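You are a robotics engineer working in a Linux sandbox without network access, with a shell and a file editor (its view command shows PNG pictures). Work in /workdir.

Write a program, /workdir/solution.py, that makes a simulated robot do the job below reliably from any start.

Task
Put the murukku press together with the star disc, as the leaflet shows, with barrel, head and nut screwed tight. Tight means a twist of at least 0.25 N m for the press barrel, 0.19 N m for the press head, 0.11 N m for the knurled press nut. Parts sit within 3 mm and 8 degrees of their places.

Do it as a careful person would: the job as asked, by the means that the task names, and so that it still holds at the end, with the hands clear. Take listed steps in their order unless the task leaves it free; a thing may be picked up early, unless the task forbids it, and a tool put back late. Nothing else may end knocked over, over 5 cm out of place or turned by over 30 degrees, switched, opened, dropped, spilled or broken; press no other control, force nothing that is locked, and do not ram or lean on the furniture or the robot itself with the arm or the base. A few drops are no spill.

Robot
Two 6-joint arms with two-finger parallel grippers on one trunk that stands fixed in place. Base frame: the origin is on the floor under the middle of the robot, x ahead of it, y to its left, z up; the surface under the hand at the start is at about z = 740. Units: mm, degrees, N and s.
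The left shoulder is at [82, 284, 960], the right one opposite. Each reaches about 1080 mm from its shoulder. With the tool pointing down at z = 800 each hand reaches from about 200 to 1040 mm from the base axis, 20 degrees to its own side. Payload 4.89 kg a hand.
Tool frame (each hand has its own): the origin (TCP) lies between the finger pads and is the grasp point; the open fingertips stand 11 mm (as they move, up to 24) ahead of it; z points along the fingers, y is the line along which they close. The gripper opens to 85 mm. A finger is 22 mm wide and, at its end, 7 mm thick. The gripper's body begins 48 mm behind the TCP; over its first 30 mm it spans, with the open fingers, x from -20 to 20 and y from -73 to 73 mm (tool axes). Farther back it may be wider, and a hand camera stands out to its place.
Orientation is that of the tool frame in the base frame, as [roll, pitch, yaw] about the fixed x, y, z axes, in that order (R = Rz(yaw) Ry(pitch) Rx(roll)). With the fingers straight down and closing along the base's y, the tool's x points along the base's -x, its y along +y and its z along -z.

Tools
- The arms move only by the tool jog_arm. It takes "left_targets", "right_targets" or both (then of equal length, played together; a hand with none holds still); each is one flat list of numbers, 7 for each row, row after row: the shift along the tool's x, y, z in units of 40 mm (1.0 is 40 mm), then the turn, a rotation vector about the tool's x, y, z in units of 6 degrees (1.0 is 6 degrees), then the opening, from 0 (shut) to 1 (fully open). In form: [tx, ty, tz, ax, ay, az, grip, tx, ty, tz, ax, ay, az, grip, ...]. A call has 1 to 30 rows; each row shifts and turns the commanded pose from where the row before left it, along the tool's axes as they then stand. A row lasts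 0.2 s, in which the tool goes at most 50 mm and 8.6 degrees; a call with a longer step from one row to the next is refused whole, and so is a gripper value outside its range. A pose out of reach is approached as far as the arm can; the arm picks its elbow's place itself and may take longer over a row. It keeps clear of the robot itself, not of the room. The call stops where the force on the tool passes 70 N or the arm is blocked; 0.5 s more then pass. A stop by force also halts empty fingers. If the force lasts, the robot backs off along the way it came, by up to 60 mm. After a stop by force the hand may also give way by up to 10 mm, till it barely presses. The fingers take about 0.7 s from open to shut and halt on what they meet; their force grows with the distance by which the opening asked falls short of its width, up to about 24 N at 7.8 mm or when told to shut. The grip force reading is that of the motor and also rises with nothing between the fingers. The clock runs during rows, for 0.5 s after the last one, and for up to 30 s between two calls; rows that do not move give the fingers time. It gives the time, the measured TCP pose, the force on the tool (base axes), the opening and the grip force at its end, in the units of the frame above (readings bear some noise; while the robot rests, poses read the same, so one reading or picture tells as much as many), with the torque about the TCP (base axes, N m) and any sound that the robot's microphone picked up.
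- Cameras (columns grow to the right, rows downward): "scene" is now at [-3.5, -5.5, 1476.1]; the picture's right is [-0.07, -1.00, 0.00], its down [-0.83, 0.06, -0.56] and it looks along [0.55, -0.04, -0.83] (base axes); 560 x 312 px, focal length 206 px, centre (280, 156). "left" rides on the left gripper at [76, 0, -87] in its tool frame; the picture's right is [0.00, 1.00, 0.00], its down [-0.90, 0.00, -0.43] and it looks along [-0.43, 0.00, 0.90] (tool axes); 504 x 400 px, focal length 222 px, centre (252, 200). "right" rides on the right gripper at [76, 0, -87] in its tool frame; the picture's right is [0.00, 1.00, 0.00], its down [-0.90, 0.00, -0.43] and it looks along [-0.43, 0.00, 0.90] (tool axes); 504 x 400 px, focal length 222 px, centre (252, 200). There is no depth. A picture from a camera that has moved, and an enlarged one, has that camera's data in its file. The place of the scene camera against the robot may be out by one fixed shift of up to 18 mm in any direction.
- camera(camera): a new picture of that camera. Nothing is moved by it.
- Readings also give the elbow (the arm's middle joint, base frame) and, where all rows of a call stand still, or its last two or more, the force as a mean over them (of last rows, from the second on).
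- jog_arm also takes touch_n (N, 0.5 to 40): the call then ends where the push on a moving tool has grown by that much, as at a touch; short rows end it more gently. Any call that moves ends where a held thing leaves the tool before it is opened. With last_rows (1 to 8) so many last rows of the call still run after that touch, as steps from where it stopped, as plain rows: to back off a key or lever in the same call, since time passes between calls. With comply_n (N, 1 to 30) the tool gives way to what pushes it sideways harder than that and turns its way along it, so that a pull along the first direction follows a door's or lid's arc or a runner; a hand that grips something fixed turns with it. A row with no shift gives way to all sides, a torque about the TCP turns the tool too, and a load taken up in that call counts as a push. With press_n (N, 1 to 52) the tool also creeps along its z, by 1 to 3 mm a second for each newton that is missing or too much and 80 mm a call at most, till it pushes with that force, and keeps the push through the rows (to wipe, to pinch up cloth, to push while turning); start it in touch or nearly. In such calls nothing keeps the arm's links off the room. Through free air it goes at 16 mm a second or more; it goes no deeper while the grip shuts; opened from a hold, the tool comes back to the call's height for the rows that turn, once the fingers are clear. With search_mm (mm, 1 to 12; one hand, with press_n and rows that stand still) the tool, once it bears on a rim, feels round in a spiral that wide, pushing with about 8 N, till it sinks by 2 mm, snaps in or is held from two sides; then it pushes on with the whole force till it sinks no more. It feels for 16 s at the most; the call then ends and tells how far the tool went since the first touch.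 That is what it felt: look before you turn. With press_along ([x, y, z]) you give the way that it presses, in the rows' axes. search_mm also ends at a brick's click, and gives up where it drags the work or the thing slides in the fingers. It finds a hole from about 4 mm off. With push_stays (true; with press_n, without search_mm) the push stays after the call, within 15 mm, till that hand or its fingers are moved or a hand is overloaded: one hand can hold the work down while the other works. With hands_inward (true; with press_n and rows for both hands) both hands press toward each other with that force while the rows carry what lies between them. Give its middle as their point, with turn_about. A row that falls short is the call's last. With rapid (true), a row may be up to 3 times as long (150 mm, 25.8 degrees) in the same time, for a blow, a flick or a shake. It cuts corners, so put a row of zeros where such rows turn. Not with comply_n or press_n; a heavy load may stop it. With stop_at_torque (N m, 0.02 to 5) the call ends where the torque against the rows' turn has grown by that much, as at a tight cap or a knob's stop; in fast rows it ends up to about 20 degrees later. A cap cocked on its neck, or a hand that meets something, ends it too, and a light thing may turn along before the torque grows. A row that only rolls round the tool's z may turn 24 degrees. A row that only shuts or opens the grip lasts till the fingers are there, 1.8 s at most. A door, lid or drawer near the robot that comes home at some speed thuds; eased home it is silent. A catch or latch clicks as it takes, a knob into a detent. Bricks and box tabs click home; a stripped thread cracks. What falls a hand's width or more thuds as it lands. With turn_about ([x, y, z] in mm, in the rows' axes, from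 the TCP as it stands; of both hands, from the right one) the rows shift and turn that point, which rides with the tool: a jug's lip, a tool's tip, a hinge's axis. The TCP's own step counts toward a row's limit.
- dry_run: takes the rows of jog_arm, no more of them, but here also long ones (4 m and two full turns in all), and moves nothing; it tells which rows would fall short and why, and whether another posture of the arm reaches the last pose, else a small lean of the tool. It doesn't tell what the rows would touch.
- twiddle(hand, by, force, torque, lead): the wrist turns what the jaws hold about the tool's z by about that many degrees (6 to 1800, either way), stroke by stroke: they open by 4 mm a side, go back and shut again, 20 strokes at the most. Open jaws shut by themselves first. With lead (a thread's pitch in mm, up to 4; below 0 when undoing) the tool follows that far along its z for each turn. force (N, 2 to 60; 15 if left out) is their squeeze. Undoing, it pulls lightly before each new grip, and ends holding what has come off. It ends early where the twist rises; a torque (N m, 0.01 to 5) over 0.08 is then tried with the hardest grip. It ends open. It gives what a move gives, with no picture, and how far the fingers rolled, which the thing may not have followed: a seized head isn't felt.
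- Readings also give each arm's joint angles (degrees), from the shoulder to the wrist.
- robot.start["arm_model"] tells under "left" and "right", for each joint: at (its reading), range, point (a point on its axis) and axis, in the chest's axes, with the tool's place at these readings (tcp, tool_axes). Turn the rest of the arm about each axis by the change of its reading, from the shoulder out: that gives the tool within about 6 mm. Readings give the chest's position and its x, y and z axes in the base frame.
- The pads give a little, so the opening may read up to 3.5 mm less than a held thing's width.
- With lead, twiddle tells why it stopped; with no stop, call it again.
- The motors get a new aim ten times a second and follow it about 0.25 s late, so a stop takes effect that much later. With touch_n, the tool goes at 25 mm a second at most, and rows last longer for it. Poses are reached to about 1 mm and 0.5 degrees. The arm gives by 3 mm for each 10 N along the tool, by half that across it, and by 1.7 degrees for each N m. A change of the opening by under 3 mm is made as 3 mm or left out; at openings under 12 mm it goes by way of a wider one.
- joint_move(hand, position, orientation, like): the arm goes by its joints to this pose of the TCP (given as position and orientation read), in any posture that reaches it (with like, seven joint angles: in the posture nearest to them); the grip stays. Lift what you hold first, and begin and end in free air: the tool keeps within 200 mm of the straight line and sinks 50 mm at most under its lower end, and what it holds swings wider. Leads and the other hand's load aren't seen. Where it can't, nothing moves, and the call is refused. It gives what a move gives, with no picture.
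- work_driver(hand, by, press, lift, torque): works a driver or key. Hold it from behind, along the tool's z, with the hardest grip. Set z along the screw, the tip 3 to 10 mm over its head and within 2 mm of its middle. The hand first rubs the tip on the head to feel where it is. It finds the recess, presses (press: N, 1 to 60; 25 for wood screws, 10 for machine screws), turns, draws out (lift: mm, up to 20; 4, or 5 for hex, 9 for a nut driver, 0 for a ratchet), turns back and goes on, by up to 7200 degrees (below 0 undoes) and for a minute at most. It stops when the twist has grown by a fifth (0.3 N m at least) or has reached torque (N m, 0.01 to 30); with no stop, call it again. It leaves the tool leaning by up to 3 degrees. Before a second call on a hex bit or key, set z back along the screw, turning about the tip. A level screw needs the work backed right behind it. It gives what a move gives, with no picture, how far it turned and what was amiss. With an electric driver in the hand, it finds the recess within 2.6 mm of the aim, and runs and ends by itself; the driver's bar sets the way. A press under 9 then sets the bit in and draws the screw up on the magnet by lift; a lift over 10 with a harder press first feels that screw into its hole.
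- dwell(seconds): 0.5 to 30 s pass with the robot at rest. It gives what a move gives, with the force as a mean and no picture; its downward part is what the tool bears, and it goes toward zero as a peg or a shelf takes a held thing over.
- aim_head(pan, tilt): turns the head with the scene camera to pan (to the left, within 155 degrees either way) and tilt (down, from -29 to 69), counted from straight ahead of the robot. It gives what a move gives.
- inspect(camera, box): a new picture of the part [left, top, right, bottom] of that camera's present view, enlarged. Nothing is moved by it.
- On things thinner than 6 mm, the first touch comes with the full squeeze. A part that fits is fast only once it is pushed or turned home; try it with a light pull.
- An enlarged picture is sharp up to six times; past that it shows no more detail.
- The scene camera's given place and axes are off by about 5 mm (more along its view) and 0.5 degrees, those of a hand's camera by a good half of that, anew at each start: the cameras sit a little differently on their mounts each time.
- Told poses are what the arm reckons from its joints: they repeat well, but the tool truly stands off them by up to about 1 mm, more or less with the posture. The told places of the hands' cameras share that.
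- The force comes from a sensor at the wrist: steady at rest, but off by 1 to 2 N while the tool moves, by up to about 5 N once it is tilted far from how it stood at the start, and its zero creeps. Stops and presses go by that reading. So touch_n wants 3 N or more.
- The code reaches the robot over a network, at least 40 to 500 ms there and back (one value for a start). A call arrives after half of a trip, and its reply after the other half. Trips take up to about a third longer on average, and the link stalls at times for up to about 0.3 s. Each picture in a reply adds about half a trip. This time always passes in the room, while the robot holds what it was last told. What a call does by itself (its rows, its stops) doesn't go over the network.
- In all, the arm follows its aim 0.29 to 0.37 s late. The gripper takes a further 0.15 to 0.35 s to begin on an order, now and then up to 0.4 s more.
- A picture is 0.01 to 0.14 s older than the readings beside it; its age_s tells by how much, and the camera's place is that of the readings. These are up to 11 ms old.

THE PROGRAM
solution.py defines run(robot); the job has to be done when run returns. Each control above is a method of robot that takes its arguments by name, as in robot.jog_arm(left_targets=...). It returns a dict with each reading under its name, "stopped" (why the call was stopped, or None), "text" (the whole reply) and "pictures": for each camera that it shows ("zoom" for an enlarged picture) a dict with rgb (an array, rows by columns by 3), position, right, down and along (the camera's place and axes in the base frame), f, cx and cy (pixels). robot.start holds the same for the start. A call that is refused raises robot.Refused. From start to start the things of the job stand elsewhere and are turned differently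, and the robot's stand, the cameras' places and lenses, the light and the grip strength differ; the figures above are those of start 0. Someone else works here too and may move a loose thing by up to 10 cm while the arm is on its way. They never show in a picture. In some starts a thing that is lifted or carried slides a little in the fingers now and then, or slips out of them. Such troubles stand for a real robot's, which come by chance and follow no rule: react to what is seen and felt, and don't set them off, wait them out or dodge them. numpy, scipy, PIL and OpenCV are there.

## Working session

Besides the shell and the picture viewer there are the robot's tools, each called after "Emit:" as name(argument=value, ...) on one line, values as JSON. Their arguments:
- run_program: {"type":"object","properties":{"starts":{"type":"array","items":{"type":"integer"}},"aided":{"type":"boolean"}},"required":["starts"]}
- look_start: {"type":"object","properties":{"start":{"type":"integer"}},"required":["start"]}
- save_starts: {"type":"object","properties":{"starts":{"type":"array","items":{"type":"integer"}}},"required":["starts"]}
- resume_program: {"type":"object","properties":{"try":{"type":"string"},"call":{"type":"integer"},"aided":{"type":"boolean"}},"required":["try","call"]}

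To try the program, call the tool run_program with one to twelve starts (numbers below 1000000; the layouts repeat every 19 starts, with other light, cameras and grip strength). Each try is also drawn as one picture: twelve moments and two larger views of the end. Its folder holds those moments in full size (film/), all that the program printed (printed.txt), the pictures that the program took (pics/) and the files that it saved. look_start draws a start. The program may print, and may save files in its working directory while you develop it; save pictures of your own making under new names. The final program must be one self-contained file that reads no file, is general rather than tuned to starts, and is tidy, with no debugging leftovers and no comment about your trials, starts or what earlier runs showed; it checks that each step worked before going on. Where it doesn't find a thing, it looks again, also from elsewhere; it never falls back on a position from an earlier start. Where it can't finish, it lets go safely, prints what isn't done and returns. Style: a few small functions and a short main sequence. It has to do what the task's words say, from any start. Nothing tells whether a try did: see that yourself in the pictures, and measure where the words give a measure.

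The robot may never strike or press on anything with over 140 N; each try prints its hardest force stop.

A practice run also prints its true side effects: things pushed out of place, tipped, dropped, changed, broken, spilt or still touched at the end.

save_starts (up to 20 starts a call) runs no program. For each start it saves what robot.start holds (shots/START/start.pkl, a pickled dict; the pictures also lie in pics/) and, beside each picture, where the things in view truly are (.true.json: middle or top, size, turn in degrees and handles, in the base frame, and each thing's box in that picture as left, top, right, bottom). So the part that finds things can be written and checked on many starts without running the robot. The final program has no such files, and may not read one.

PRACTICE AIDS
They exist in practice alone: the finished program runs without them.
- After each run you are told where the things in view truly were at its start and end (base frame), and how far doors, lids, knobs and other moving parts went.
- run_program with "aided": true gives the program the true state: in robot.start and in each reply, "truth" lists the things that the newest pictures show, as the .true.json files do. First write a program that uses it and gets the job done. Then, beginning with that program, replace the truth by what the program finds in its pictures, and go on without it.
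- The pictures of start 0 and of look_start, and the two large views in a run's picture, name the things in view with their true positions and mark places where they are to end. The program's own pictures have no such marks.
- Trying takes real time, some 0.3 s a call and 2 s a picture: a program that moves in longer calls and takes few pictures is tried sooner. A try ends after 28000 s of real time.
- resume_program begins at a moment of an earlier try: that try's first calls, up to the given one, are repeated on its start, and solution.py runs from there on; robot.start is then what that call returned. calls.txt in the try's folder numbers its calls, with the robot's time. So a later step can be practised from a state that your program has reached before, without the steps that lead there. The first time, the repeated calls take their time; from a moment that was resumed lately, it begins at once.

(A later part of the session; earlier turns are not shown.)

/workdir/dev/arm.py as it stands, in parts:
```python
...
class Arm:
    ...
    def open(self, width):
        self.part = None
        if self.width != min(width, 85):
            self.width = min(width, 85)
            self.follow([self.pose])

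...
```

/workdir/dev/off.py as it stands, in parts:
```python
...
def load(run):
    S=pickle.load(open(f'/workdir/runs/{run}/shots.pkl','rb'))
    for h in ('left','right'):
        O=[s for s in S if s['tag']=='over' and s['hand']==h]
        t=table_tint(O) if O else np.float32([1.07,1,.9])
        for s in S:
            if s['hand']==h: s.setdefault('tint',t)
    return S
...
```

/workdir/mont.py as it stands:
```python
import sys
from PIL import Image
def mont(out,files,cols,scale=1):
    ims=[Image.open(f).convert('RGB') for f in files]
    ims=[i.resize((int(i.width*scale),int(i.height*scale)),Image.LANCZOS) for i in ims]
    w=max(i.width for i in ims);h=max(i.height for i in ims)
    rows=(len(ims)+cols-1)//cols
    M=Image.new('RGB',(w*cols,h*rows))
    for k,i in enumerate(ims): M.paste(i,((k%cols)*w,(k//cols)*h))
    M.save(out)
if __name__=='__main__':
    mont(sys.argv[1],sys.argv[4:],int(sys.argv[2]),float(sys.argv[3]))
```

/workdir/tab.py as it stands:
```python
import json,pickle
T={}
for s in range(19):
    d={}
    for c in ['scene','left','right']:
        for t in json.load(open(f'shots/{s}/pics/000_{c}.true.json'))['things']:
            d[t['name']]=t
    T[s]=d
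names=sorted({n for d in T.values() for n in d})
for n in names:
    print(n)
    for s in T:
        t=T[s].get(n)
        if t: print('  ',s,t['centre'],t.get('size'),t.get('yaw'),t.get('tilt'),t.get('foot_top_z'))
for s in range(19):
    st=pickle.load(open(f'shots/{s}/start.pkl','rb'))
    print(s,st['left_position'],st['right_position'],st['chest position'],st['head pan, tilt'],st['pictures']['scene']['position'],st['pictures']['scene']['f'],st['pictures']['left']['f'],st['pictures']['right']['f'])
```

```bash
cd /workdir; cat dev/arm.py; cat dev/off.py
```

```text
# ---------------------------------------------------------------- the arms

def hand_boxes(width):
    """The hand as boxes in the tool's axes (low and high corner, mirrored in y), from the fingertips back."""
    tip, half = fingertip(width), width / 2
    return np.array([[(-11, half, tip - 37), (11, half + 7, tip)], [(-11, half, tip - 37), (11, half + 13, tip - 6)],
                     [(-16, half, -60), (16, half + 31, tip - 36)], [(-20, 0, -100), (20, 70, -48)],
                     [(20, 0, -116), (97, 21, -81)], [(-55, 0, -122), (37, 15, -82)], [(-38, 0, -290), (38, 38, -100)]])


def box_points(boxes, count=2):
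    """A grid of points in each of these boxes and in their mirror images."""
    return np.array([box(*np.linspace(low, high, count).T) * [1, side, 1] for low, high in boxes for side in (1, -1)])


def between(a, b, roll, share):
    """The pose at this share of the way from a to b, the wrist rolling by roll degrees in all."""
    swing = rotvec(a[:3, :3].T @ b[:3, :3] @ turn(UP, -roll))
    return pose(a[:3, 3] + share * (b - a)[:3, 3], a[:3, :3] @ turn(swing * share) @ turn(UP, roll * share))


def route(a, b, roll, stations, step):
    """Poses from a to b through stations (share of the way, height), one for each row; a list for each leg."""
    span = np.linalg.norm((b - a)[:2, 3])
    angle = abs(roll) + np.linalg.norm(rotvec(a[:3, :3].T @ b[:3, :3] @ turn(UP, -roll)))
    legs = []
    for first, last in zip(stations, stations[1:]):
        share, rise = np.abs(np.subtract(last, first))
        rows = int(np.ceil(max(np.hypot(share * span, rise) / step, share * angle / 8.3)))
        legs.append([])
        for share, height in np.linspace(first, last, rows + 1)[1:]:
            legs[-1].append(between(a, b, roll, share))
            legs[-1][-1][2, 3] = height
    return legs


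class Arm:
    """One arm with its gripper and camera, and the part that it carries."""

    def __init__(self, robot, readings, side):
        self.robot, self.readings, self.side, self.sign = robot, readings, side, 1 if side == "left" else -1
        self.model = {key: np.array(value, float) for key, value in robot.start["arm_model"][side].items()}
        self.sense = np.sign(self.model["axis"][6] @ self.model["tool_axes"][2])
        self.width, self.error, self.tint = 85.0, np.zeros(6), np.ones(3, np.float32)
        self.part = self.in_hand = self.taken_at = None

    def call(self, name, **arguments):
        reply = getattr(self.robot, name)(**arguments)
        self.readings.update(reply)
        return reply

    def read(self, name):
        return np.array(self.readings[f"{self.side}_{name}"], float)

    @property
    def pose(self):
        return pose(self.read("position"), Rotation.from_euler("xyz", self.read("orientation"), True).as_matrix())

    def links(self, angles):
        """The joints' places and axes, and the tool's pose, at these joint angles."""
        T, points, axes = pose(self.readings["chest position"]), [], []
        for point, axis, change in zip(self.model["point"], self.model["axis"], angles - self.model["at"]):
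            points.append(apply(T, point))
            axes.append(T[:3, :3] @ axis)
            T = T @ pose(point, turn(axis, change)) @ pose(-point)
        return np.array(points), np.array(axes), T @ pose(self.model["tcp"], self.model["tool_axes"].T)

    def solve(self, goal):
        """Joint angles for a pose, or None where it is out of reach or folds the arm onto the robot."""
        angles = np.array([0, 15, 0, 90, 105, 90, 0.0])
        for _ in range(25):
            points, axes, T = self.links(angles)
            error = np.r_[(goal - T)[:3, 3] / 300, (goal - T)[:3, 2]]
            if np.abs(error).max() < 1e-3:
                angles[6] = self.sense * bearing(goal[:3, 0] @ T[:3, :2])
                low, high = self.model["range"].T
                free = 20 < angles[3] < 155 and points[5, 0] > 170 and np.all((angles > low + 3) & (angles < high - 3))
                return angles if free else None
            J = np.c_[np.cross(axes, T[:3, 3] - points) / 300, np.cross(axes, T[:3, 2])][:6].T
            step = np.degrees(np.linalg.solve(J.T @ J + 1e-3 * np.eye(6), J.T @ error))
            angles[:6] += step * min(1, 20 / np.abs(step).max())
        return None

    def roll_to(self, angle):
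        """The roll about the tool's z that brings the last joint to this angle."""
        return self.sense * (angle - self.read("joint angles")[6])

    def follow(self, poses, **options):
        """Go through these poses, one in each row; returns why the arm stopped early, if it did."""
        steps = [np.linalg.inv(a) @ b for a, b in zip([self.pose, *poses], poses)]
        rows = [[*step[:3, 3] / 40, *rotvec(step[:3, :3]) / 6, self.width / 85] for step in steps]
        for first in range(0, len(rows), 30):
            targets = {f"{self.side}_targets": np.ravel(rows[first:first + 30]).tolist()}
            stopped = self.call("jog_arm", **targets, **options)["stopped"]
            if self.part and self.read("opening") < 8:
                part, self.part = self.part, None
                raise Trouble(f"the {part.name} slipped out of the fingers")
            if stopped and not options:
                raise Trouble(f"the {self.side} arm was stopped: {stopped}")
            if stopped:
                return stopped
        return None

    def go(self, goal, step=40, **options):
        """Go straight to a pose nearby."""
        start = self.pose
        return self.follow(route(start, goal, 0, [(0, start[2, 3]), (1, goal[2, 3])], step)[0], **options)

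    def swing(self, point, axis, degrees, rate, **options):
        """Turn the hand about a line, by rate degrees in a row."""
        start, angles = self.pose, np.linspace(0, degrees, int(np.ceil(abs(degrees) / rate)) + 1)[1:]
        return self.follow([pose(point, turn(axis, angle)) @ pose(-point) @ start for angle in angles], **options)

    def roll(self, degrees, rate, **options):
        return self.swing(self.pose[:3, 3], self.pose[:3, 2], degrees, rate, **options)

    def open(self, width):
        self.part = None
        if self.width != min(width, 85):
            self.width = min(width, 85)
            self.follow([self.pose])

    def grip(self, width):
        self.open(0)
        if not -5 < self.read("opening") - width < 2.5:
            raise Trouble(f"the {self.side} hand closed to {self.read('opening'):.0f} mm instead of {width:.0f} mm")

    def twist(self, point):
        """The torque on the hand about the upright line through a point, in N m."""
        return (self.read("ft_torque") + np.cross(self.read("position") - point, self.read("contact_force")) / 1000)[2]

    def shoot(self, window):
        return self.call("inspect", camera=self.side, box=[int(edge) for edge in window])["pictures"]["zoom"]

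    def picture(self, shot, hand=None):
        hand = self.pose if hand is None else hand
        fingers = box_points(hand_boxes(float(self.read("opening")))[:4])
        return Picture(shot, hand, self.error, self.tint, list(apply(hand, fingers)))

    def close_up(self, point, radius):
        """An enlarged picture of what lies within radius of a point."""
        view = turn(Y, 25.5) @ (apply(np.linalg.inv(self.pose), point) - CAMERA)
        middle = np.clip(FRAME / 2 + FOCAL * np.array([view[1], -view[0]]) / view[2], 30, FRAME - 30)
        half = FRAME / FRAME[1] * max(FOCAL * radius / view[2], 34)
        return self.picture(self.shoot([*np.maximum(middle - half, 0), *np.minimum(middle + half, FRAME)]))
import pickle,sys,time,glob
for f in ('geo','shapes','vision','search'): exec(open(f'/workdir/dev/{f}.py').read())
sys.path.insert(0,'/workdir/dev'); from viz import tile,rect
np.set_printoptions(precision=2,suppress=True,linewidth=200)
NAMES={'press ring':RING,'star disc':DISC,'press barrel':BARREL,'press piston':PISTON,'press head':HEAD,'press crank':CRANK,'press washer':WASHER,'knurled press nut':NUT,'crank grip':GRIP}
def load(run):
    S=pickle.load(open(f'/workdir/runs/{run}/shots.pkl','rb'))
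    for h in ('left','right'):
        O=[s for s in S if s['tag']=='over' and s['hand']==h]
        t=table_tint(O) if O else np.float32([1.07,1,.9])
        for s in S:
            if s['hand']==h: s.setdefault('tint',t)
    return S
def P(s,err=np.zeros(6)):
    H=pose(*s['pose']); return Picture(s,H,err,s.get('tint',np.float32([1.07,1,.9])),finger_covers(H,s.get('opening',85)))
def draw(pic,items,gain=None,z=1):
    im=pic.shot['rgb'][...,::-1].astype(np.float32)/255
    im=(np.clip(im/np.percentile(im,99),0,1)**.7*255).astype(np.uint8); im=cv2.resize(im,None,fx=z,fy=z,interpolation=cv2.INTER_CUBIC)
    fr=cv2.resize(pic.layers(1)[-1].real,None,fx=z,fy=z)<.5; im[fr,0]=np.minimum(255,im[fr,0].astype(int)+60)
    for part,T,*o in items:
        _,uv,n,c=pic.outline(part,T,*o)
        for p in uv: cv2.circle(im,(int(((p.real+.5)*z-.5)*8),int(((p.imag+.5)*z-.5)*8)),8,(0,255,0),-1,cv2.LINE_AA,3)
    return im
def calib(S,hand):
    C=[s for s in S if s['tag']=='calib' and s['hand']==hand]
    c=np.array(C[-1]['truth']['press ring']['centre']); C=[s for s in C if np.allclose(s['truth']['press ring']['centre'],c,atol=1.1)]
    pics=[P(s) for s in C]
    e,T=calibrate(RING,pose(c-[0,0,9]),pics); return e,T,c,pics
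def rh_map(part,items,layer,rr,hh,x0=0):
    """mean edge response of circles (r,h); items = [(pic,T)]"""
    a=np.linspace(0,2*np.pi,120,endpoint=False); M=np.zeros((len(hh),len(rr)))
    for pic,T in items:
        for i,h in enumerate(hh):
            Q=np.stack([x0+rr[:,None]*np.cos(a),rr[:,None]*np.sin(a),np.full((len(rr),len(a)),h)],-1)
            uv=pic.project(apply(T,Q)); n=1j*(np.roll(uv,-1,1)-np.roll(uv,1,1)); n/=abs(n)+1e-9
            M[i]+=(np.maximum((pic.sample(1,layer,uv)/n**2).real,0)**2).mean(1)
    return M/len(items)
def show_rh(M,rr,hh,part,z=6):
    im=cv2.applyColorMap((M/M.max()*255).astype(np.uint8),cv2.COLORMAP_INFERNO); st=rr[1]-rr[0]
    im=cv2.resize(im,None,fx=z,fy=z,interpolation=cv2.INTER_CUBIC)[::-1].copy(); H=im.shape[0]
    f=lambda r,h:(int(((r-rr[0])/st+.5)*z),int(H-((h-hh[0])/st+.5)*z))
    for p in part.pieces:
        if p.x==0: cv2.rectangle(im,f(p.hole.size if p.hole else 0,p.low),f(p.outer.size,p.high),(0,255,0),1)
    return im
def offsets(part,items):
    """mean outward offset (mm) per rim"""
    out={}
    for pic,T in items:
        pts,n,o,s,sc=edge_offsets(pic,part,T,.6)
        for p,oo,ss,nn in zip(pts,o,s,n):
            for k,pc in enumerate(part.pieces):
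                xy=np.array([p[0]-pc.x+1j*p[1]])
                for nm,ol in (('out',pc.outer),('in',pc.hole)):
                    if ol and abs(ol.beyond(xy)[0])<.15 and pc.low-.01<=p[2]<=pc.high+.01:
                        key=(k,nm,'lo' if abs(p[2]-pc.low)<.01 else 'hi' if abs(p[2]-pc.high)<.01 else 'side')
                        rad=np.array([xy[0].real,xy[0].imag,0])/abs(xy[0]); u0=pic.project(apply(T,p))
                        j=[((pic.project(apply(T,p+.1*d))-u0)/nn).real/.1 for d in (rad,UP)]
                        out.setdefault(key,[]).append((*j,oo,ss))
    for key,v in sorted(out.items()):
        v=np.array(v); w=v[:,3]**2; J=v[:,:2]
        sol=np.linalg.solve((J.T*w)@J+np.eye(2)*w.sum()*.05,(J.T*w)@v[:,2])
        print('  ',part.name,key,len(v),'support %.2f'%v[:,3].mean(),'dr,dz',sol)

RUNS=sorted(r.split('/')[-1] for r in glob.glob('/workdir/runs/02[78]_*'))
CAL=pickle.load(open('/workdir/dev/cal.pkl','rb'))
def closeviews(r,name,S=None):
    S=S or load(r); C=[s for s in S if s['tag']==name]
    if len(C)<2 or not np.allclose(C[0]['truth'][name]['centre'],C[1]['truth'][name]['centre'],atol=1.1): return None,None
    return [P(s,CAL[r,s['hand']]) for s in C],C[-1]['truth'][name]
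LAY=pickle.load(open('/workdir/dev/layouts.pkl','rb'))
def true_leaflet(t):
    c=np.array(t['centre'])+turn(UP,t['yaw']+90)@[-96.5+80,0,0]
    return pose(c,turn(UP,t['yaw']+90)@turn(Y,-59))
def fake(p,R,w):
    A=R@np.array([[0,1,0],[-.9025,0,-.4306],[-.4306,0,.9025]]).T
    s=dict(position=p+R@[76,0,-87],right=A[:,0],down=A[:,1],along=A[:,2],f=222,cx=252,cy=200,rgb=np.zeros((400,504,3),np.uint8),pose=(p,R),opening=w)
    return P(s)
```

```bash
cd /workdir; cat dev/m0.py dev/d1.py; cat dev/viz.py; cat /tmp/o.py 2>/dev/null; python tab.py 2>/dev/null | head -60
```

```text
import pickle, time
import numpy as np
from scipy.spatial.transform import Rotation
np.set_printoptions(precision=1,suppress=True,linewidth=200)
UP = np.array([0.0, 0.0, 1.0])

class Trouble(Exception):
    pass

def unit(v):
    return v / np.linalg.norm(v, axis=-1, keepdims=True)

def turn(axis, degrees):
    return Rotation.from_rotvec(np.asarray(axis, float) * np.radians(degrees)).as_matrix()

def rotvec(R):
    return np.degrees(Rotation.from_matrix(R).as_rotvec())

def tool(azimuth, lean=0.0):
    """Tool axes with the camera towards azimuth; a positive lean points the fingers that way."""
    return turn(UP, azimuth) @ np.diag([1.0, -1.0, -1.0]) @ turn([0, 1, 0], lean)

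def reach(width):
    return np.sqrt(57.15 ** 2 - (width / 2 - 6) ** 2) - 32.97

class Arm:
    def __init__(self, bot, side):
        self.bot, self.side = bot, side
        self.model = {k: np.array(v, float) for k, v in bot.robot.start["arm_model"][side].items()}
        self.chest = np.array(bot.state["chest position"], float)
        self.width = 85.0
        self.sense = np.sign(self.model["axis"][6] @ self.model["tool_axes"][2])

    def read(self, name):
        return np.array(self.bot.state[f"{self.side}_{name}"], float)

    @property
    def p(self):
        return self.read("position")

    @property
    def R(self):
        return Rotation.from_euler("xyz", self.read("orientation"), degrees=True).as_matrix()

    def links(self, q):
        R, t, points, axes = np.eye(3), self.chest, [], []
        for point, axis, change in zip(self.model["point"], self.model["axis"], q - self.model["at"]):
            points.append(R @ point + t)
            axes.append(R @ axis)
            R = R @ turn(axis, change)
            t = points[-1] - R @ point
        return np.array(points), np.array(axes), R @ self.model["tcp"] + t, R @ self.model["tool_axes"].T

    def solve(self, p, R):
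        q = np.array([0, 15, 0, 90, 105, 90, 0.0])
        for _ in range(40):
            points, axes, tcp, frame = self.links(q)
            error = np.r_[(p - tcp) / 300, R[:, 2] - frame[:, 2]]
            if np.abs(error).max() < 1e-3:
                q[6] = self.sense * np.degrees(np.arctan2(R[:, 0] @ frame[:, 1], R[:, 0] @ frame[:, 0]))
                low, high = self.model["range"].T
                return q if np.all((q >= low) & (q <= high)) else None
            J = np.c_[np.cross(axes, tcp - points) / 300, np.cross(axes, frame[:, 2])][:6].T
            step = np.degrees(np.linalg.solve(J.T @ J + 1e-3 * np.eye(6), J.T @ error))
            q[:6] += step * min(1, 20 / np.abs(step).max())
        return None

    def jog(self, rows, **options):
        rows = [[*np.divide(shift, 40), *np.divide(spin, 6), self.width / 85] for shift, spin in rows]
        for i in range(0, len(rows), 30):
            reply = self.bot.call("jog_arm", **{f"{self.side}_targets": np.ravel(rows[i:i + 30]).tolist()}, **options)
            if reply["stopped"]:
                return reply["stopped"]

    def go(self, p=None, R=None, step=45, **options):
        p0, R0 = self.p, self.R
        p, R = p0 if p is None else np.array(p,float), R0 if R is None else R
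        q = self.solve(p, R)
        if q is None:
            raise Trouble("pose out of reach")
        roll = self.sense * (q[6] - self.read("joint angles")[6])
        swing = rotvec(R0.T @ R @ turn(UP, -roll))
        n = int(max(np.linalg.norm(p - p0) / step, (np.linalg.norm(swing) + abs(roll)) / 8.3)) + 1
        frames = [R0 @ turn(swing, i / n) @ turn(UP, roll * i / n) for i in range(n + 1)]
        s=self.jog([(a.T @ (p - p0) / n, rotvec(a.T @ b)) for a, b in zip(frames, frames[1:])], **options)
        self.say('go err %s %.1f'%(self.p-p,np.linalg.norm(rotvec(R.T@self.R))))
        return s

    def open(self, width):
        self.width = width
        self.jog([(np.zeros(3), np.zeros(3))]); self.say('grip')
        return float(self.read("opening"))

    def roll(self, degrees, rate, **options):
        n = int(np.ceil(abs(degrees) / rate))
        s=self.jog([(np.zeros(3), UP * degrees / n)] * n, **options); self.say('roll %.0f'%degrees); return s

    def say(self,what):
        s=self.bot.state; print('[%.0f]'%s['time'],self.side[0],what,self.p,'q7 %.0f'%self.read('joint angles')[6],'F',self.read('contact_force'),'T',s[self.side+'_ft_torque'],'op',self.read('opening'),(s['stopped'] or '')[:70],' | '.join(l for l in s['text'].split('\n') if not l.startswith(('right','left','chest','head pan','time','stopped'))))

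class Bot:
    def __init__(self, robot):
        self.robot, self.state = robot, dict(robot.start)
        self.truth={}; self.shots=[]
        self.left, self.right = Arm(self, "left"), Arm(self, "right")
        for a in (self.left,self.right): a.width=0 if a.read('grip_force')>10 else min(85,float(a.read('opening')))
    def call(self, name, **arguments):
        reply = getattr(self.robot, name)(**arguments)
        self.state.update(reply)
        for t in reply.get('truth') or []: self.truth[t['name']]=t
        return reply
    def tr(self,name,cam='scene'):
        if cam: self.call('camera',camera=cam)
        t=self.truth[name]; print('   truth',name,t['centre'],'yaw',t['yaw'],'tilt',t['tilt']); return np.array(t['centre'])
    def zoom(s,a,P,rad,tag=''):
        c,A,f,cx,cy=a.p+a.R@[76,0,-87],a.R@np.array([[0,1,0],[-.9025,0,-.4306],[-.4306,0,.9025]]).T,222.1,252,200
        q=A.T@(np.array(P)-c); u,v=cx+f*q[0]/q[2],cy+f*q[1]/q[2]; r=f*rad/q[2]
        W,H=2*cx,2*cy
        box=[int(max(0,u-r*W/H)),int(max(0,v-r)),int(min(W,u+r*W/H)),int(min(H,v+r))]
        pic=dict(s.call('inspect',camera=a.side,box=box)['pictures']['zoom']); pic.update(tag=tag,hand=a.side,truth=dict(s.truth),pose=(a.p,a.R),opening=float(a.read('opening')))
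        s.shots.append(pic); return pic
    def save(s): pickle.dump(s.shots,open('shots.pkl','wb'))
def snap(b,a,box,tag):
    r=b.call('inspect',camera=a.side,box=box) if box else b.call('camera',camera=a.side)
    pic=dict(r['pictures']['zoom' if box else a.side]); pic.update(tag=tag,hand=a.side,truth=dict(b.truth),pose=(a.p,a.R),opening=float(a.read('opening'))); b.shots.append(pic)
def run(robot):
    b=Bot(robot); L,R=b.left,b.right
    Arm.say=lambda s,w:None
    for t in robot.start['truth']: b.truth[t['name']]=t
    for a,y in ((L,170),(R,-250)):
        for x,z,le in ((640,1030,-3),(400,1010,10)):
            a.go([x,y,z],tool(180,le))
            snap(b,a,None,'full')
            for box in ([0,0,302,240],[202,0,504,240]): snap(b,a,box,'over')
    def close(a,name):
        t=b.truth.get(name)
        if t is None: print('missing',name); return
        C=np.array(t['centre']); rad=max(t['size'])*.5+22; top=min(t['foot_top_z'][1],805) if t['tilt']!=0 else t['foot_top_z'][1]
        for le in (0,15,28):
            T=tool(180,le); P=C+[0,0,top-C[2]+25]-T[:,2]*20
            q=[a.solve(P+s*T[:,1],T) for s in (-35,35)]
            if all(k is not None and k[3]<157 for k in q): break
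        a.go([a.p[0],a.p[1],max(P[2],830 if a is R else 880)]); a.go([P[0],P[1]-35,a.p[2]],T)
        for s in (-35,35):
            a.go(P+s*T[:,1],T); b.zoom(a,C,rad,name)
    def calib(a):
        C=np.array(b.truth['press ring']['centre'])
        a.go([C[0],C[1],900],tool(180))
        for az,dz,dy in ((100,45,0),(100,90,50),(190,90,-50),(190,45,0),(280,45,0),(280,90,50),(280,90,-50)):
            T=tool(az if a is L else 360-az); a.go(C+[0,0,dz]+dy*T[:,1],T); C=np.array(b.truth['press ring']['centre']); b.zoom(a,C,45,'calib')
        a.go([C[0],C[1],900],tool(180))
    R.go([500,-290,830],tool(180))
    for n in ('star disc','press washer','press head','press barrel','press piston'): close(L,n)
    L.go(L.p*[1,1,0]+[0,0,900]); calib(L); L.go([500,250,950])
    for n in ('press crank','knurled press nut','crank grip'): close(R,n)
    R.go(R.p*[1,1,0]+[0,0,830]); R.go([500,-290,830],tool(180)); calib(R)
    b.save()
import numpy as np, cv2, pickle
def proj(pic,P):
    q=(np.asarray(P,float)-pic['position'])@np.array([pic['right'],pic['down'],pic['along']]).T
    return np.stack([pic['cx']+pic['f']*q[...,0]/q[...,2],pic['cy']+pic['f']*q[...,1]/q[...,2]],-1)
def ray(pic,u,v):
    d=pic['along']+(u-pic['cx'])/pic['f']*pic['right']+(v-pic['cy'])/pic['f']*pic['down']; return d/np.linalg.norm(d)
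def tri(obs):
    A=np.zeros((3,3));b=np.zeros(3)
    for pic,u,v in obs:
        d=ray(pic,u,v);M=np.eye(3)-np.outer(d,d);A+=M;b+=M@pic['position']
    return np.linalg.solve(A,b)
def rect(pic,O,ex,ey,xr,yr,s=10,grid=5,gain=1.3):
    xs=np.arange(xr[0],xr[1],1/s);ys=np.arange(yr[0],yr[1],1/s)
    P=np.array(O)+xs[None,:,None]*np.array(ex)+ys[:,None,None]*np.array(ey)
    uv=(proj(pic,P)-.5).astype(np.float32)
    im=cv2.remap(np.ascontiguousarray(pic['rgb'][...,::-1]),uv[...,0],uv[...,1],cv2.INTER_CUBIC)
    im=np.clip(im*gain,0,255).astype(np.uint8); o=im.copy()
    for x in range(int(np.ceil(xr[0]/grid))*grid,int(xr[1]),grid):
        X=int(round((x-xr[0])*s));cv2.line(o,(X,0),(X,9999),(0,255,0),1);cv2.putText(im,str(x),(X+1,10),0,.35,(255,255,255))
    for y in range(int(np.ceil(yr[0]/grid))*grid,int(yr[1]),grid):
        Y=int(round((y-yr[0])*s));cv2.line(o,(0,Y),(9999,Y),(0,255,0),1);cv2.putText(im,str(y),(1,Y-1),0,.35,(255,255,255))
    return cv2.addWeighted(im,.75,o,.25,0)
def tile(ims,cols):
    h=max(i.shape[0] for i in ims);w=max(i.shape[1] for i in ims)
    M=np.zeros((h*((len(ims)+cols-1)//cols),w*cols,3),np.uint8)
    for k,i in enumerate(ims): M[(k//cols)*h:(k//cols)*h+i.shape[0],(k%cols)*w:(k%cols)*w+i.shape[1]]=i
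    return M
exec(open('/workdir/dev/off.py').read())
R_={}
for r in RUNS[3:]:
    S=load(r); O=[s for s in S if s['tag']=='over']; tr=dict(S[-1]['truth']); tr.update(O[-1]['truth'])
    L=true_leaflet(tr['murukku press leaflet']); t0=time.time()
    pics=[P(s,CAL[r,s['hand']]*0) for s in O]
    for p in pics: p.covers.append(apply(L,LEAFLET.points))
    line=''
    for name in ('press head','press barrel','press ring','star disc','press piston','press crank','crank grip','knurled press nut','press washer'):
        part=NAMES[name]; t0=time.time(); step=np.clip(part.size/10,1.5,5); F=[]; n=0
        for p in pics:
            for c in p.patches(part):
                s,T=search(part,[p],c,part.size*.7+8,step,[757] if part in (DISC,WASHER) else [744])[0]; n+=1
                if s>.08:
                    T,_=fit(part,T,[p],[4,4,3,5,5,5],reach=3); F.append((sweep(part,T,[p],np.zeros((1,3)),1)[0],T,s))
        F=sorted(F,key=lambda g:-g[0])
        c=np.array(tr[name]['centre']); d=np.array([np.linalg.norm(apply(f[1],part.middle)-c) for f in F]); sc=np.array([f[0] for f in F]); s0=np.array([f[2] for f in F])
        g=d<14; good=sc[g].max() if g.any() else 0; bad=sc[d>30].max() if (d>30).any() else 0
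        line+=' %s %02.0f/%02.0f %02.0f/%02.0f%s'%(part.name[:2],s0[g].max()*100 if g.any() else 0,s0[d>30].max()*100 if (d>30).any() else 0,good*100,bad*100,'!' if bad>good*.8 else '')
        R_.setdefault(name,[]).append((time.time()-t0,n))
        if bad>good*.8: line+='(%d,%d)'%tuple(apply(F[np.where(d>30)[0][0]][1],part.middle)[:2])
    print(r[9:],line,flush=True)
print({k:np.mean(v,0) for k,v in R_.items()})
crank grip
   0 [309.0, -326.0, 754.0] [18.0, 17.0, 28.0] -150.0 0 [740.0, 768.0]
   1 [541.0, -384.0, 762.0] [18.0, 17.0, 28.0] -49.0 0 [748.0, 776.0]
   2 [529.0, -321.0, 762.0] [18.0, 17.0, 28.0] -76.0 0 [748.0, 776.0]
   3 [435.0, -480.0, 754.0] [18.0, 17.0, 28.0] 106.0 0 [740.0, 768.0]
   4 [599.0, -299.0, 762.0] [18.0, 17.0, 28.0] -172.0 0 [748.0, 776.0]
   5 [698.0, -296.0, 762.0] [18.0, 17.0, 28.0] 166.0 0 [748.0, 776.0]
   6 [287.0, -292.0, 762.0] [18.0, 17.0, 28.0] 13.0 0 [748.0, 776.0]
   7 [410.0, -283.0, 762.0] [18.0, 17.0, 28.0] 105.0 0 [748.0, 776.0]
   9 [595.0, -509.0, 754.0] [18.0, 17.0, 28.0] -82.0 0 [740.0, 768.0]
   10 [636.0, -339.0, 754.0] [18.0, 17.0, 28.0] -153.0 0 [740.0, 768.0]
   11 [506.0, -335.0, 762.0] [18.0, 17.0, 28.0] -106.0 0 [748.0, 776.0]
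   12 [636.0, -318.0, 754.0] [18.0, 17.0, 28.0] -178.0 0 [740.0, 768.0]
   13 [649.0, -410.0, 762.0] [18.0, 17.0, 28.0] -148.0 0 [748.0, 776.0]
   14 [763.0, -275.0, 762.0] [18.0, 17.0, 28.0] 89.0 0 [748.0, 776.0]
   15 [487.0, -322.0, 762.0] [18.0, 17.0, 28.0] 148.0 0 [748.0, 776.0]
   16 [326.0, -315.0, 762.0] [18.0, 17.0, 28.0] 149.0 0 [748.0, 776.0]
   17 [454.0, -427.0, 754.0] [18.0, 17.0, 28.0] 2.0 0 [740.0, 768.0]
   18 [565.0, -281.0, 762.0] [18.0, 17.0, 28.0] -127.0 0 [748.0, 776.0]
knurled press nut
   0 [595.0, -342.0, 757.0] [22.0, 22.0, 18.0] 47.0 0 [748.0, 766.0]
   1 [455.0, -377.0, 757.0] [22.0, 22.0, 18.0] 95.0 0 [748.0, 766.0]
   2 [625.0, -342.0, 757.0] [22.0, 22.0, 18.0] 163.0 0 [748.0, 766.0]
   3 [468.0, -353.0, 757.0] [22.0, 22.0, 18.0] -82.0 0 [748.0, 766.0]
   4 [327.0, -305.0, 757.0] [22.0, 22.0, 18.0] -71.0 0 [748.0, 766.0]
   5 [489.0, -333.0, 757.0] [22.0, 22.0, 18.0] 35.0 0 [748.0, 766.0]
   6 [497.0, -281.0, 757.0] [22.0, 22.0, 18.0] 83.0 0 [748.0, 766.0]
   7 [342.0, -279.0, 757.0] [22.0, 22.0, 18.0] -144.0 0 [748.0, 766.0]
   8 [490.0, -315.0, 757.0] [22.0, 22.0, 18.0] -71.0 0 [748.0, 766.0]
   9 [528.0, -526.0, 749.0] [22.0, 22.0, 18.0] 37.0 0 [740.0, 758.0]
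   10 [399.0, -275.0, 757.0] [22.0, 22.0, 18.0] 97.0 0 [748.0, 766.0]
   11 [673.0, -378.0, 757.0] [22.0, 22.0, 18.0] 126.0 0 [748.0, 766.0]
   12 [426.0, -321.0, 757.0] [22.0, 22.0, 18.0] 127.0 0 [748.0, 766.0]
   14 [502.0, -297.0, 749.0] [22.0, 22.0, 18.0] -111.0 0 [740.0, 758.0]
   15 [688.0, -282.0, 757.0] [22.0, 22.0, 18.0] 51.0 0 [748.0, 766.0]
   16 [553.0, -252.0, 757.0] [22.0, 22.0, 18.0] -3.0 0 [748.0, 766.0]
   17 [567.0, -297.0, 757.0] [22.0, 22.0, 18.0] 142.0 0 [748.0, 766.0]
   18 [524.0, -273.0, 757.0] [22.0, 22.0, 18.0] 141.0 0 [748.0, 766.0]
murukku press leaflet
   0 [789.0, 207.0, 873.0] [420.0, 193.0, 265.0] -95.0 0 [740.0, 1005.0]
   1 [751.0, 145.0, 873.0] [420.0, 193.0, 265.0] -86.0 0 [740.0, 1005.0]
   2 [968.0, 188.0, 873.0] [420.0, 193.0, 265.0] -90.0 0 [740.0, 1005.0]
   3 [731.0, 146.0, 873.0] [420.0, 193.0, 265.0] -98.0 0 [740.0, 1005.0]
   4 [758.0, 232.0, 873.0] [420.0, 193.0, 265.0] -93.0 0 [740.0, 1005.0]
   5 [854.0, 223.0, 873.0] [420.0, 193.0, 265.0] -86.0 0 [740.0, 1005.0]
   6 [745.0, 170.0, 873.0] [420.0, 193.0, 265.0] -87.0 0 [740.0, 1005.0]
   7 [754.0, 163.0, 873.0] [420.0, 193.0, 265.0] -91.0 0 [740.0, 1005.0]
   8 [762.0, 199.0, 873.0] [420.0, 193.0, 265.0] -93.0 0 [740.0, 1005.0]
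   9 [771.0, 41.0, 873.0] [420.0, 193.0, 265.0] -95.0 0 [740.0, 1005.0]
   10 [782.0, 201.0, 873.0] [420.0, 193.0, 265.0] -90.0 0 [740.0, 1005.0]
   11 [827.0, 218.0, 873.0] [420.0, 193.0, 265.0] -93.0 0 [740.0, 1005.0]
   12 [783.0, 205.0, 873.0] [420.0, 193.0, 265.0] -92.0 0 [740.0, 1005.0]
   13 [834.0, 129.0, 873.0] [420.0, 193.0, 265.0] -86.0 0 [740.0, 1005.0]
   14 [1001.0, 195.0, 873.0] [420.0, 193.0, 265.0] -82.0 0 [740.0, 1005.0]
   16 [747.0, 214.0, 873.0] [420.0, 193.0, 265.0] -90.0 0 [740.0, 1005.0]
   17 [841.0, 197.0, 873.0] [420.0, 193.0, 265.0] -89.0 0 [740.0, 1005.0]
   18 [756.0, 207.0, 873.0] [420.0, 193.0, 265.0] -91.0 0 [740.0, 1005.0]
press barrel
   0 [604.0, 335.0, 772.0] [48.0, 48.0, 90.0] -165.0 90 [748.0, 796.0]
   1 [500.0, 207.0, 772.0] [48.0, 48.0, 90.0] -111.0 90 [743.0, 800.0]
```

View /workdir/start0/pics/000_scene.png

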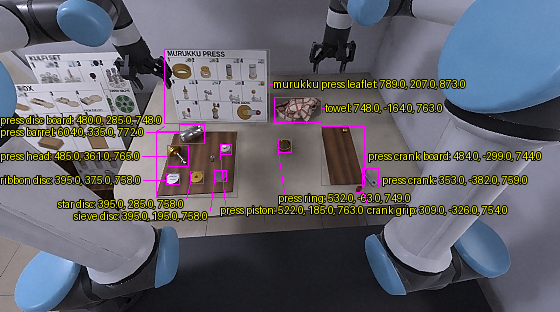

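```bash
cd /workdir; cat > /tmp/l.py <<'E'
import pickle,numpy as np
L=pickle.load(open('dev/layouts.pkl','rb'))
print(type(L), list(L[0].keys()))
for k in range(19):
    d=L[k]; s=np.array(d['star disc']['centre'])
    line=f'{k:2d} star {s[0]:.0f},{s[1]:.0f}'
    for n,a in (('press ring','R'),('press barrel','B'),('press head','H'),('press piston','P'),('press washer','W'),('press crank','C'),('knurled press nut','N'),('crank grip','G'),('towel','T'),('murukku press leaflet','L')):
        if n in d:
            c=np.array(d[n]['centre'])-s*[1,1,0]
            line+=f' {a}({c[0]:.0f},{c[1]:.0f}'+(f',y{d[n]["yaw"]:.0f},t{d[n]["tilt"]}' if a in 'BHPC' else '')+')'
    print(line)
print(L[0]['press disc board'],L[0]['press crank board'],L[0]['towel'])
print({n for k in L for n in L[k]})
E
python /tmp/l.py; ls runs | tail -20; cat last.sh
```

```text
<class 'dict'> ['press ring', 'star disc', 'press piston', 'press crank', 'press washer', 'crank grip', 'press barrel', 'press head', 'knurled press nut', 'towel', 'murukku press leaflet', 'press disc board', 'ribbon disc', 'press crank board', 'sieve disc']
 0 star 395,285 R(137,-348) B(209,50,y-165,t90) H(90,76,y-136,t109) P(127,-100,y-77,t0) W(90,-50) C(-42,-667,y23,t0) N(200,-627) G(-86,-611) T(353,-449) L(394,-78)
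 1 star 299,239 R(90,-233) B(201,-32,y-111,t90) H(76,53,y113,t109) P(208,-108,y26,t0) C(68,-624,y-43,t0) N(156,-616) G(242,-623) T(399,-453) L(452,-94)
 2 star 590,293 R(88,-251) B(179,7,y-34,t90) H(97,48,y-41,t109) P(242,-118,y91,t20) W(89,-52) C(122,-604,y124,t0) N(35,-635) G(-61,-614) T(358,-457) L(378,-105)
 3 star 345,185 R(134,-277) B(177,59,y136,t90) H(-102,-119,y99,t103) P(83,-153,y134,t16) W(90,-50) C(28,-677,y26,t0) N(123,-538) G(90,-665) T(353,-449) L(386,-39)
 4 star 374,288 R(133,-284) B(173,23,y42,t90) H(89,76,y59,t109) P(69,-90,y-169,t0) W(94,-43) C(28,-536,y60,t0) N(-47,-593) G(225,-587) T(374,-452) L(384,-56)
 5 star 477,287 R(89,-315) B(164,9,y-77,t90) H(197,86,y-65,t109) P(143,-61,y92,t0) W(92,-47) C(91,-563,y-38,t0) N(12,-620) G(221,-583) T(371,-451) L(377,-64)
 6 star 358,232 R(105,-262) B(183,29,y-95,t90) H(83,19,y-110,t109) P(161,-70,y-67,t0) W(92,-46) C(141,-675,y110,t0) N(139,-513) G(-71,-524) T(340,-446) L(387,-62)
 7 star 345,235 R(140,-281) B(218,-27,y-108,t90) H(131,105,y93,t109) P(107,-153,y3,t17) C(138,-689,y16,t0) N(-3,-514) G(65,-518) T(353,-449) L(409,-72)
 8 star 362,282 R(152,-310) B(214,53,y129,t90) H(107,82,y116,t109) P(155,-92,y0,t0) W(92,-46) C(9,-692,y-74,t0) N(128,-597) T(386,-446) L(400,-83)
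 9 star 327,142 R(70,-351) B(168,-30,y130,t90) H(84,78,y161,t109) P(228,131,y131,t24) C(-62,-516,y-125,t11) N(201,-668) G(268,-651) T(371,-456) L(444,-101)
10 star 395,285 R(122,-332) B(205,-25,y-166,t90) H(109,62,y-36,t109) P(209,-100,y110,t0) W(90,-50) C(118,-618,y-84,t0) N(4,-560) G(241,-624) T(353,-449) L(387,-84)
11 star 433,285 R(153,-295) B(183,61,y-42,t90) H(87,25,y97,t109) P(198,-143,y-135,t22) W(91,-48) C(35,-513,y-124,t13) N(240,-663) G(73,-620) T(365,-449) L(394,-67)
12 star 385,242 R(68,-302) B(158,11,y-70,t90) H(79,91,y94,t0) P(236,-118,y-17,t0) C(-57,-583,y173,t0) N(41,-563) G(251,-560) T(363,-456) L(398,-37)
13 star 445,185 R(159,-295) B(224,-13,y174,t90) H(-94,-31,y-176,t115) P(215,107,y-9,t0) W(90,-50) C(88,-535,y-120,t0) G(204,-595) T(353,-449) L(389,-56)
14 star 595,285 R(33,-337) B(206,44,y151,t90) H(66,54,y104,t109) P(136,-126,y123,t0) W(90,-50) C(66,-551,y116,t0) N(-93,-582) G(168,-560) L(406,-90)
15 star 538,237 R(120,-258) B(164,-1,y-87,t90) H(144,81,y-54,t109) P(144,-106,y161,t0) W(91,-48) C(56,-548,y-23,t0) N(150,-519) G(-51,-559) T(360,-451)
16 star 345,285 R(73,-235) B(229,-3,y84,t89) H(171,76,y24,t109) P(112,-146,y167,t25) C(147,-664,y69,t10) N(208,-537) G(-19,-600) T(353,-449) L(402,-71)
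17 star 445,235 R(135,-341) B(156,15,y40,t90) H(143,114,y24,t109) P(233,-69,y142,t0) W(90,-50) C(-79,-667,y5,t0) N(122,-532) G(9,-662) T(353,-449) L(396,-38)
18 star 345,285 R(73,-326) B(107,8,y-24,t90) H(151,86,y-71,t109) P(114,-150,y74,t19) W(90,-50) C(88,-599,y-39,t0) N(179,-558) G(220,-566) T(353,-449) L(411,-78)
{'name': 'press disc board', 'centre': [480.0, 285.0, 748.0], 'size': [280.0, 300.0, 17.0], 'yaw': -90.0, 'tilt': 0, 'foot_top_z': [740.0, 757.0], 'box': [75, 0, 295, 163]} {'name': 'press crank board', 'centre': [484.0, -299.0, 744.0], 'size': [130.0, 300.0, 8.0], 'yaw': -93.0, 'tilt': 0, 'foot_top_z': [740.0, 748.0]} {'name': 'towel', 'centre': [748.0, -164.0, 763.0], 'corners': [[667.0, -185.0, 756.0], [808.0, -272.0, 741.0], [780.0, -31.0, 741.0], [706.0, -65.0, 743.0]], 'top_z': 808.0, 'own_corners': [[807.0, -182.0, 741.0], [778.0, -259.0, 741.0], [778.0, -248.0, 750.0], [782.0, -48.0, 741.0]], 'lies_open': 0.23, 'box': [0, 194, 29, 252]}
{'towel', 'ribbon disc', 'knurled press nut', 'press washer', 'press crank', 'press disc board', 'murukku press leaflet', 'press barrel', 'sieve disc', 'press head', 'press crank board', 'crank grip', 'star disc', 'press piston', 'press ring'}
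020_start0
021_start0
022_start0
023_start0
024_start0
025_start0
026_start0
027_start2
027_start3
027_start9
028_start19
028_start20
028_start22
028_start26
028_start28
028_start30
028_start31
028_start32
028_start33
028_start35
#!/bin/bash
# montage of the last N zoom pictures of the newest run
R=$(ls -d runs/*_* | sort -V | tail -1); N=${1:-8}; python3 mont.py /tmp/a.png ${2:-4} ${3:-0.75} $(ls $R/pics/*zoom.png | tail -$N); echo $R
```

```bash
cd /workdir; ls runs/026_start0 runs/028_start19; tail -30 runs/026_start0/printed.txt; cat dev/e16.py | head -80
```

```text
runs/026_start0:
calls.txt
film
film.png
pics
printed.txt
shots.pkl
solution.py

runs/028_start19:
calls.txt
film
film.png
pics
printed.txt
shots.pkl
solution.py
   truth press head [529.0, -64.0, 869.0] yaw 23.0 tilt 0
[683] r go err [-0.3  0.  -0.5] 0.0 [ 514.3 -114.4  981.3] q7 20 F [ 0.  -0.6  0.6] T [0.1, 0.0, 0.02] op 0.0  
[684] r grip [ 514.5 -114.3  981.2] q7 20 F [-0.2 -0.3  0.7] T [0.05, -0.03, 0.01] op 36.0  
[686] r go err [ 0.3 -0.3  0.2] 0.6 [ 500.3 -200.3  980.2] q7 16 F [ 0.1 -0.1  0.6] T [0.02, -0.01, 0.02] op 36.0  
[688] r go err [-1.  -0.5  0.7] 0.1 [ 449.  -280.5  835.7] q7 8 F [0.  0.3 1. ] T [-0.02, -0.05, 0.03] op 36.0  
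   truth crank grip [309.0, -326.0, 754.0] yaw -150.0 tilt 0
[689] r go err [-0.2  0.8  0. ] 0.2 [ 328.3 -328.6  820.9] q7 -0 F [-0.7  0.3  0.7] T [-0.01, -0.13, 0.02] op 36.0  
[691] r go err [0.4 0.3 0.5] 0.3 [ 313.7 -326.5  773.8] q7 -0 F [ 0.7 -0.6  0.9] T [0.11, 0.05, 0.02] op 36.0  
[693] r grip [ 313.8 -326.6  773.8] q7 0 F [ 0.8 -0.1  0.9] T [0.04, 0.1, 0.05] op 17.3  
[694] r go err [0.  0.3 0.2] 0.0 [ 313.3 -326.5  823.5] q7 0 F [-0.1  0.   0.2] T [0.03, -0.03, 0.01] op 17.3  
[696] r go err [ 0.2 -0.4 -0.6] 0.0 [ 450.2 -280.4  834.4] q7 8 F [ 0.2 -0.4  0.7] T [0.05, -0.02, 0.02] op 17.3  
[698] r go err [-1.3  0.9  0.5] 0.0 [ 498.7 -199.1  990.5] q7 17 F [ 0.4 -0.2  0.8] T [0.05, 0.0, 0.0] op 17.3  
   truth press crank [522.0, -87.0, 909.0] yaw -106.0 tilt 0
[699] r go err [-0.4  0.5  0. ] 0.1 [ 519.6 -115.   993.8] q7 25 F [ 0.2 -1.   1.2] T [0.16, -0.05, -0.03] op 17.3  
[700] r go err [ 0.6 -0.8 -0.5] 0.1 [ 520.6 -116.3  978.3] q7 25 F [-0.3  0.2  0.5] T [-0.02, -0.08, 0.02] op 17.3  
[701] r go err [-0.8  0.3 -0.3] 0.0 [ 519.2 -115.2  968.5] q7 25 F [ 0.5 -0.9  1. ] T [0.14, 0.0, -0.02] op 17.3  
   truth crank grip [515.0, -115.0, 949.0] yaw -152.0 tilt 0
[704] r go err [-0.3  0.4 31.8] 0.1 [ 519.7 -115.1  955.6] q7 25 F [-0.7  0.9 -0.6] T [0.11, 0.01, 0.0] op 17.3 stopped in row 7 (right hand): the force on the tool changed by as muc 
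   truth crank grip [515.0, -115.0, 936.0] yaw -152.0 tilt 0
   truth press crank [522.0, -87.0, 909.0] yaw -106.0 tilt 0
[705] r go err [0.  0.2 0.2] 0.0 [ 519.7 -114.9  952.8] q7 25 F [-0.1 -0.1  1.5] T [0.12, -0.06, -0.01] op 17.3  
   truth crank grip [515.0, -115.0, 933.0] yaw -152.0 tilt 0
[707] r go err [-0.4 -0.6  0.2] 0.0 [ 519.3 -115.5  950. ] q7 25 F [0.7 1.3 0.9] T [0.02, 0.02, 0.04] op 17.3  
   truth crank grip [515.0, -115.0, 930.0] yaw -152.0 tilt 0
[709] r grip [ 519.4 -115.5  950. ] q7 25 F [ 0.5 -0.2  0.6] T [0.03, 0.03, 0.02] op 36.4  
[710] r go err [ 0.3  0.2 -0.2] 0.0 [ 531.9 -117.4  987.8] q7 24 F [ 0.1 -0.9  1.2] T [0.14, -0.04, -0.02] op 36.4  
   truth crank grip [514.0, -113.0, 916.0] yaw -157.0 tilt 0
[712] l grip [528.6 -56.6 835.3] q7 127 F [ 2.   0.4 -1.3] T [-0.21, 0.17, -0.36] op 85.1  
[714] l go err [-0.1 -0.7 -0. ] 0.0 [528.5   9.3 856.8] q7 108 F [ 2.7  0.  -1.9] T [-0.27, 0.19, -0.45] op 85.1  
def run(robot):
    b=Bot(robot); L,R=b.left,b.right
    C=b.tr('press head'); S=C*[1,1,0]
    R.go(R.p+[0,0,30]); R.open(36); T=tool(170,18); z=T[:,2]
    R.go([500,-200,980],T); R.go([450,-280,835]); G=b.tr('crank grip'); P=G+[0,0,6]-z*14; R.go(P-z*50); b.zoom(R,G,30); R.go(P,step=8); R.open(0); b.zoom(R,G,30)
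    off=R.p-G+[0,0,14]
    R.go(P+[0,0,50]); R.go([450,-280,835]); R.go([500,-200,990]); K=b.tr('press crank'); ex=turn(UP,b.truth['press crank']['yaw'])[:,0]; P=S+53*ex+off+[0.8,0,0]
    R.go(P+[0,0,960]); R.go(P+[0,0,945]); R.go(P+[0,0,935]); b.zoom(R,S+53*ex+[0,0,925],30); b.tr('crank grip','right')
    R.go(P+[0,0,890],step=3,touch_n=4); b.zoom(R,S+53*ex+[0,0,915],30); b.tr('crank grip','right'); b.tr('press crank',None)
    R.go(R.p-[0,0,3],step=1); b.tr('crank grip','right');R.go(R.p-[0,0,3],step=1); b.tr('crank grip','right')
    R.open(36); R.go(R.p-z*40); b.zoom(R,S+53*ex+[0,0,915],50); b.tr('crank grip','right'); b.zoom(L,S+[0,0,910],40)
    L.open(85); L.go(L.p-70*L.R[:,2]); b.zoom(L,S+[0,0,860],110)
    b.save()
```

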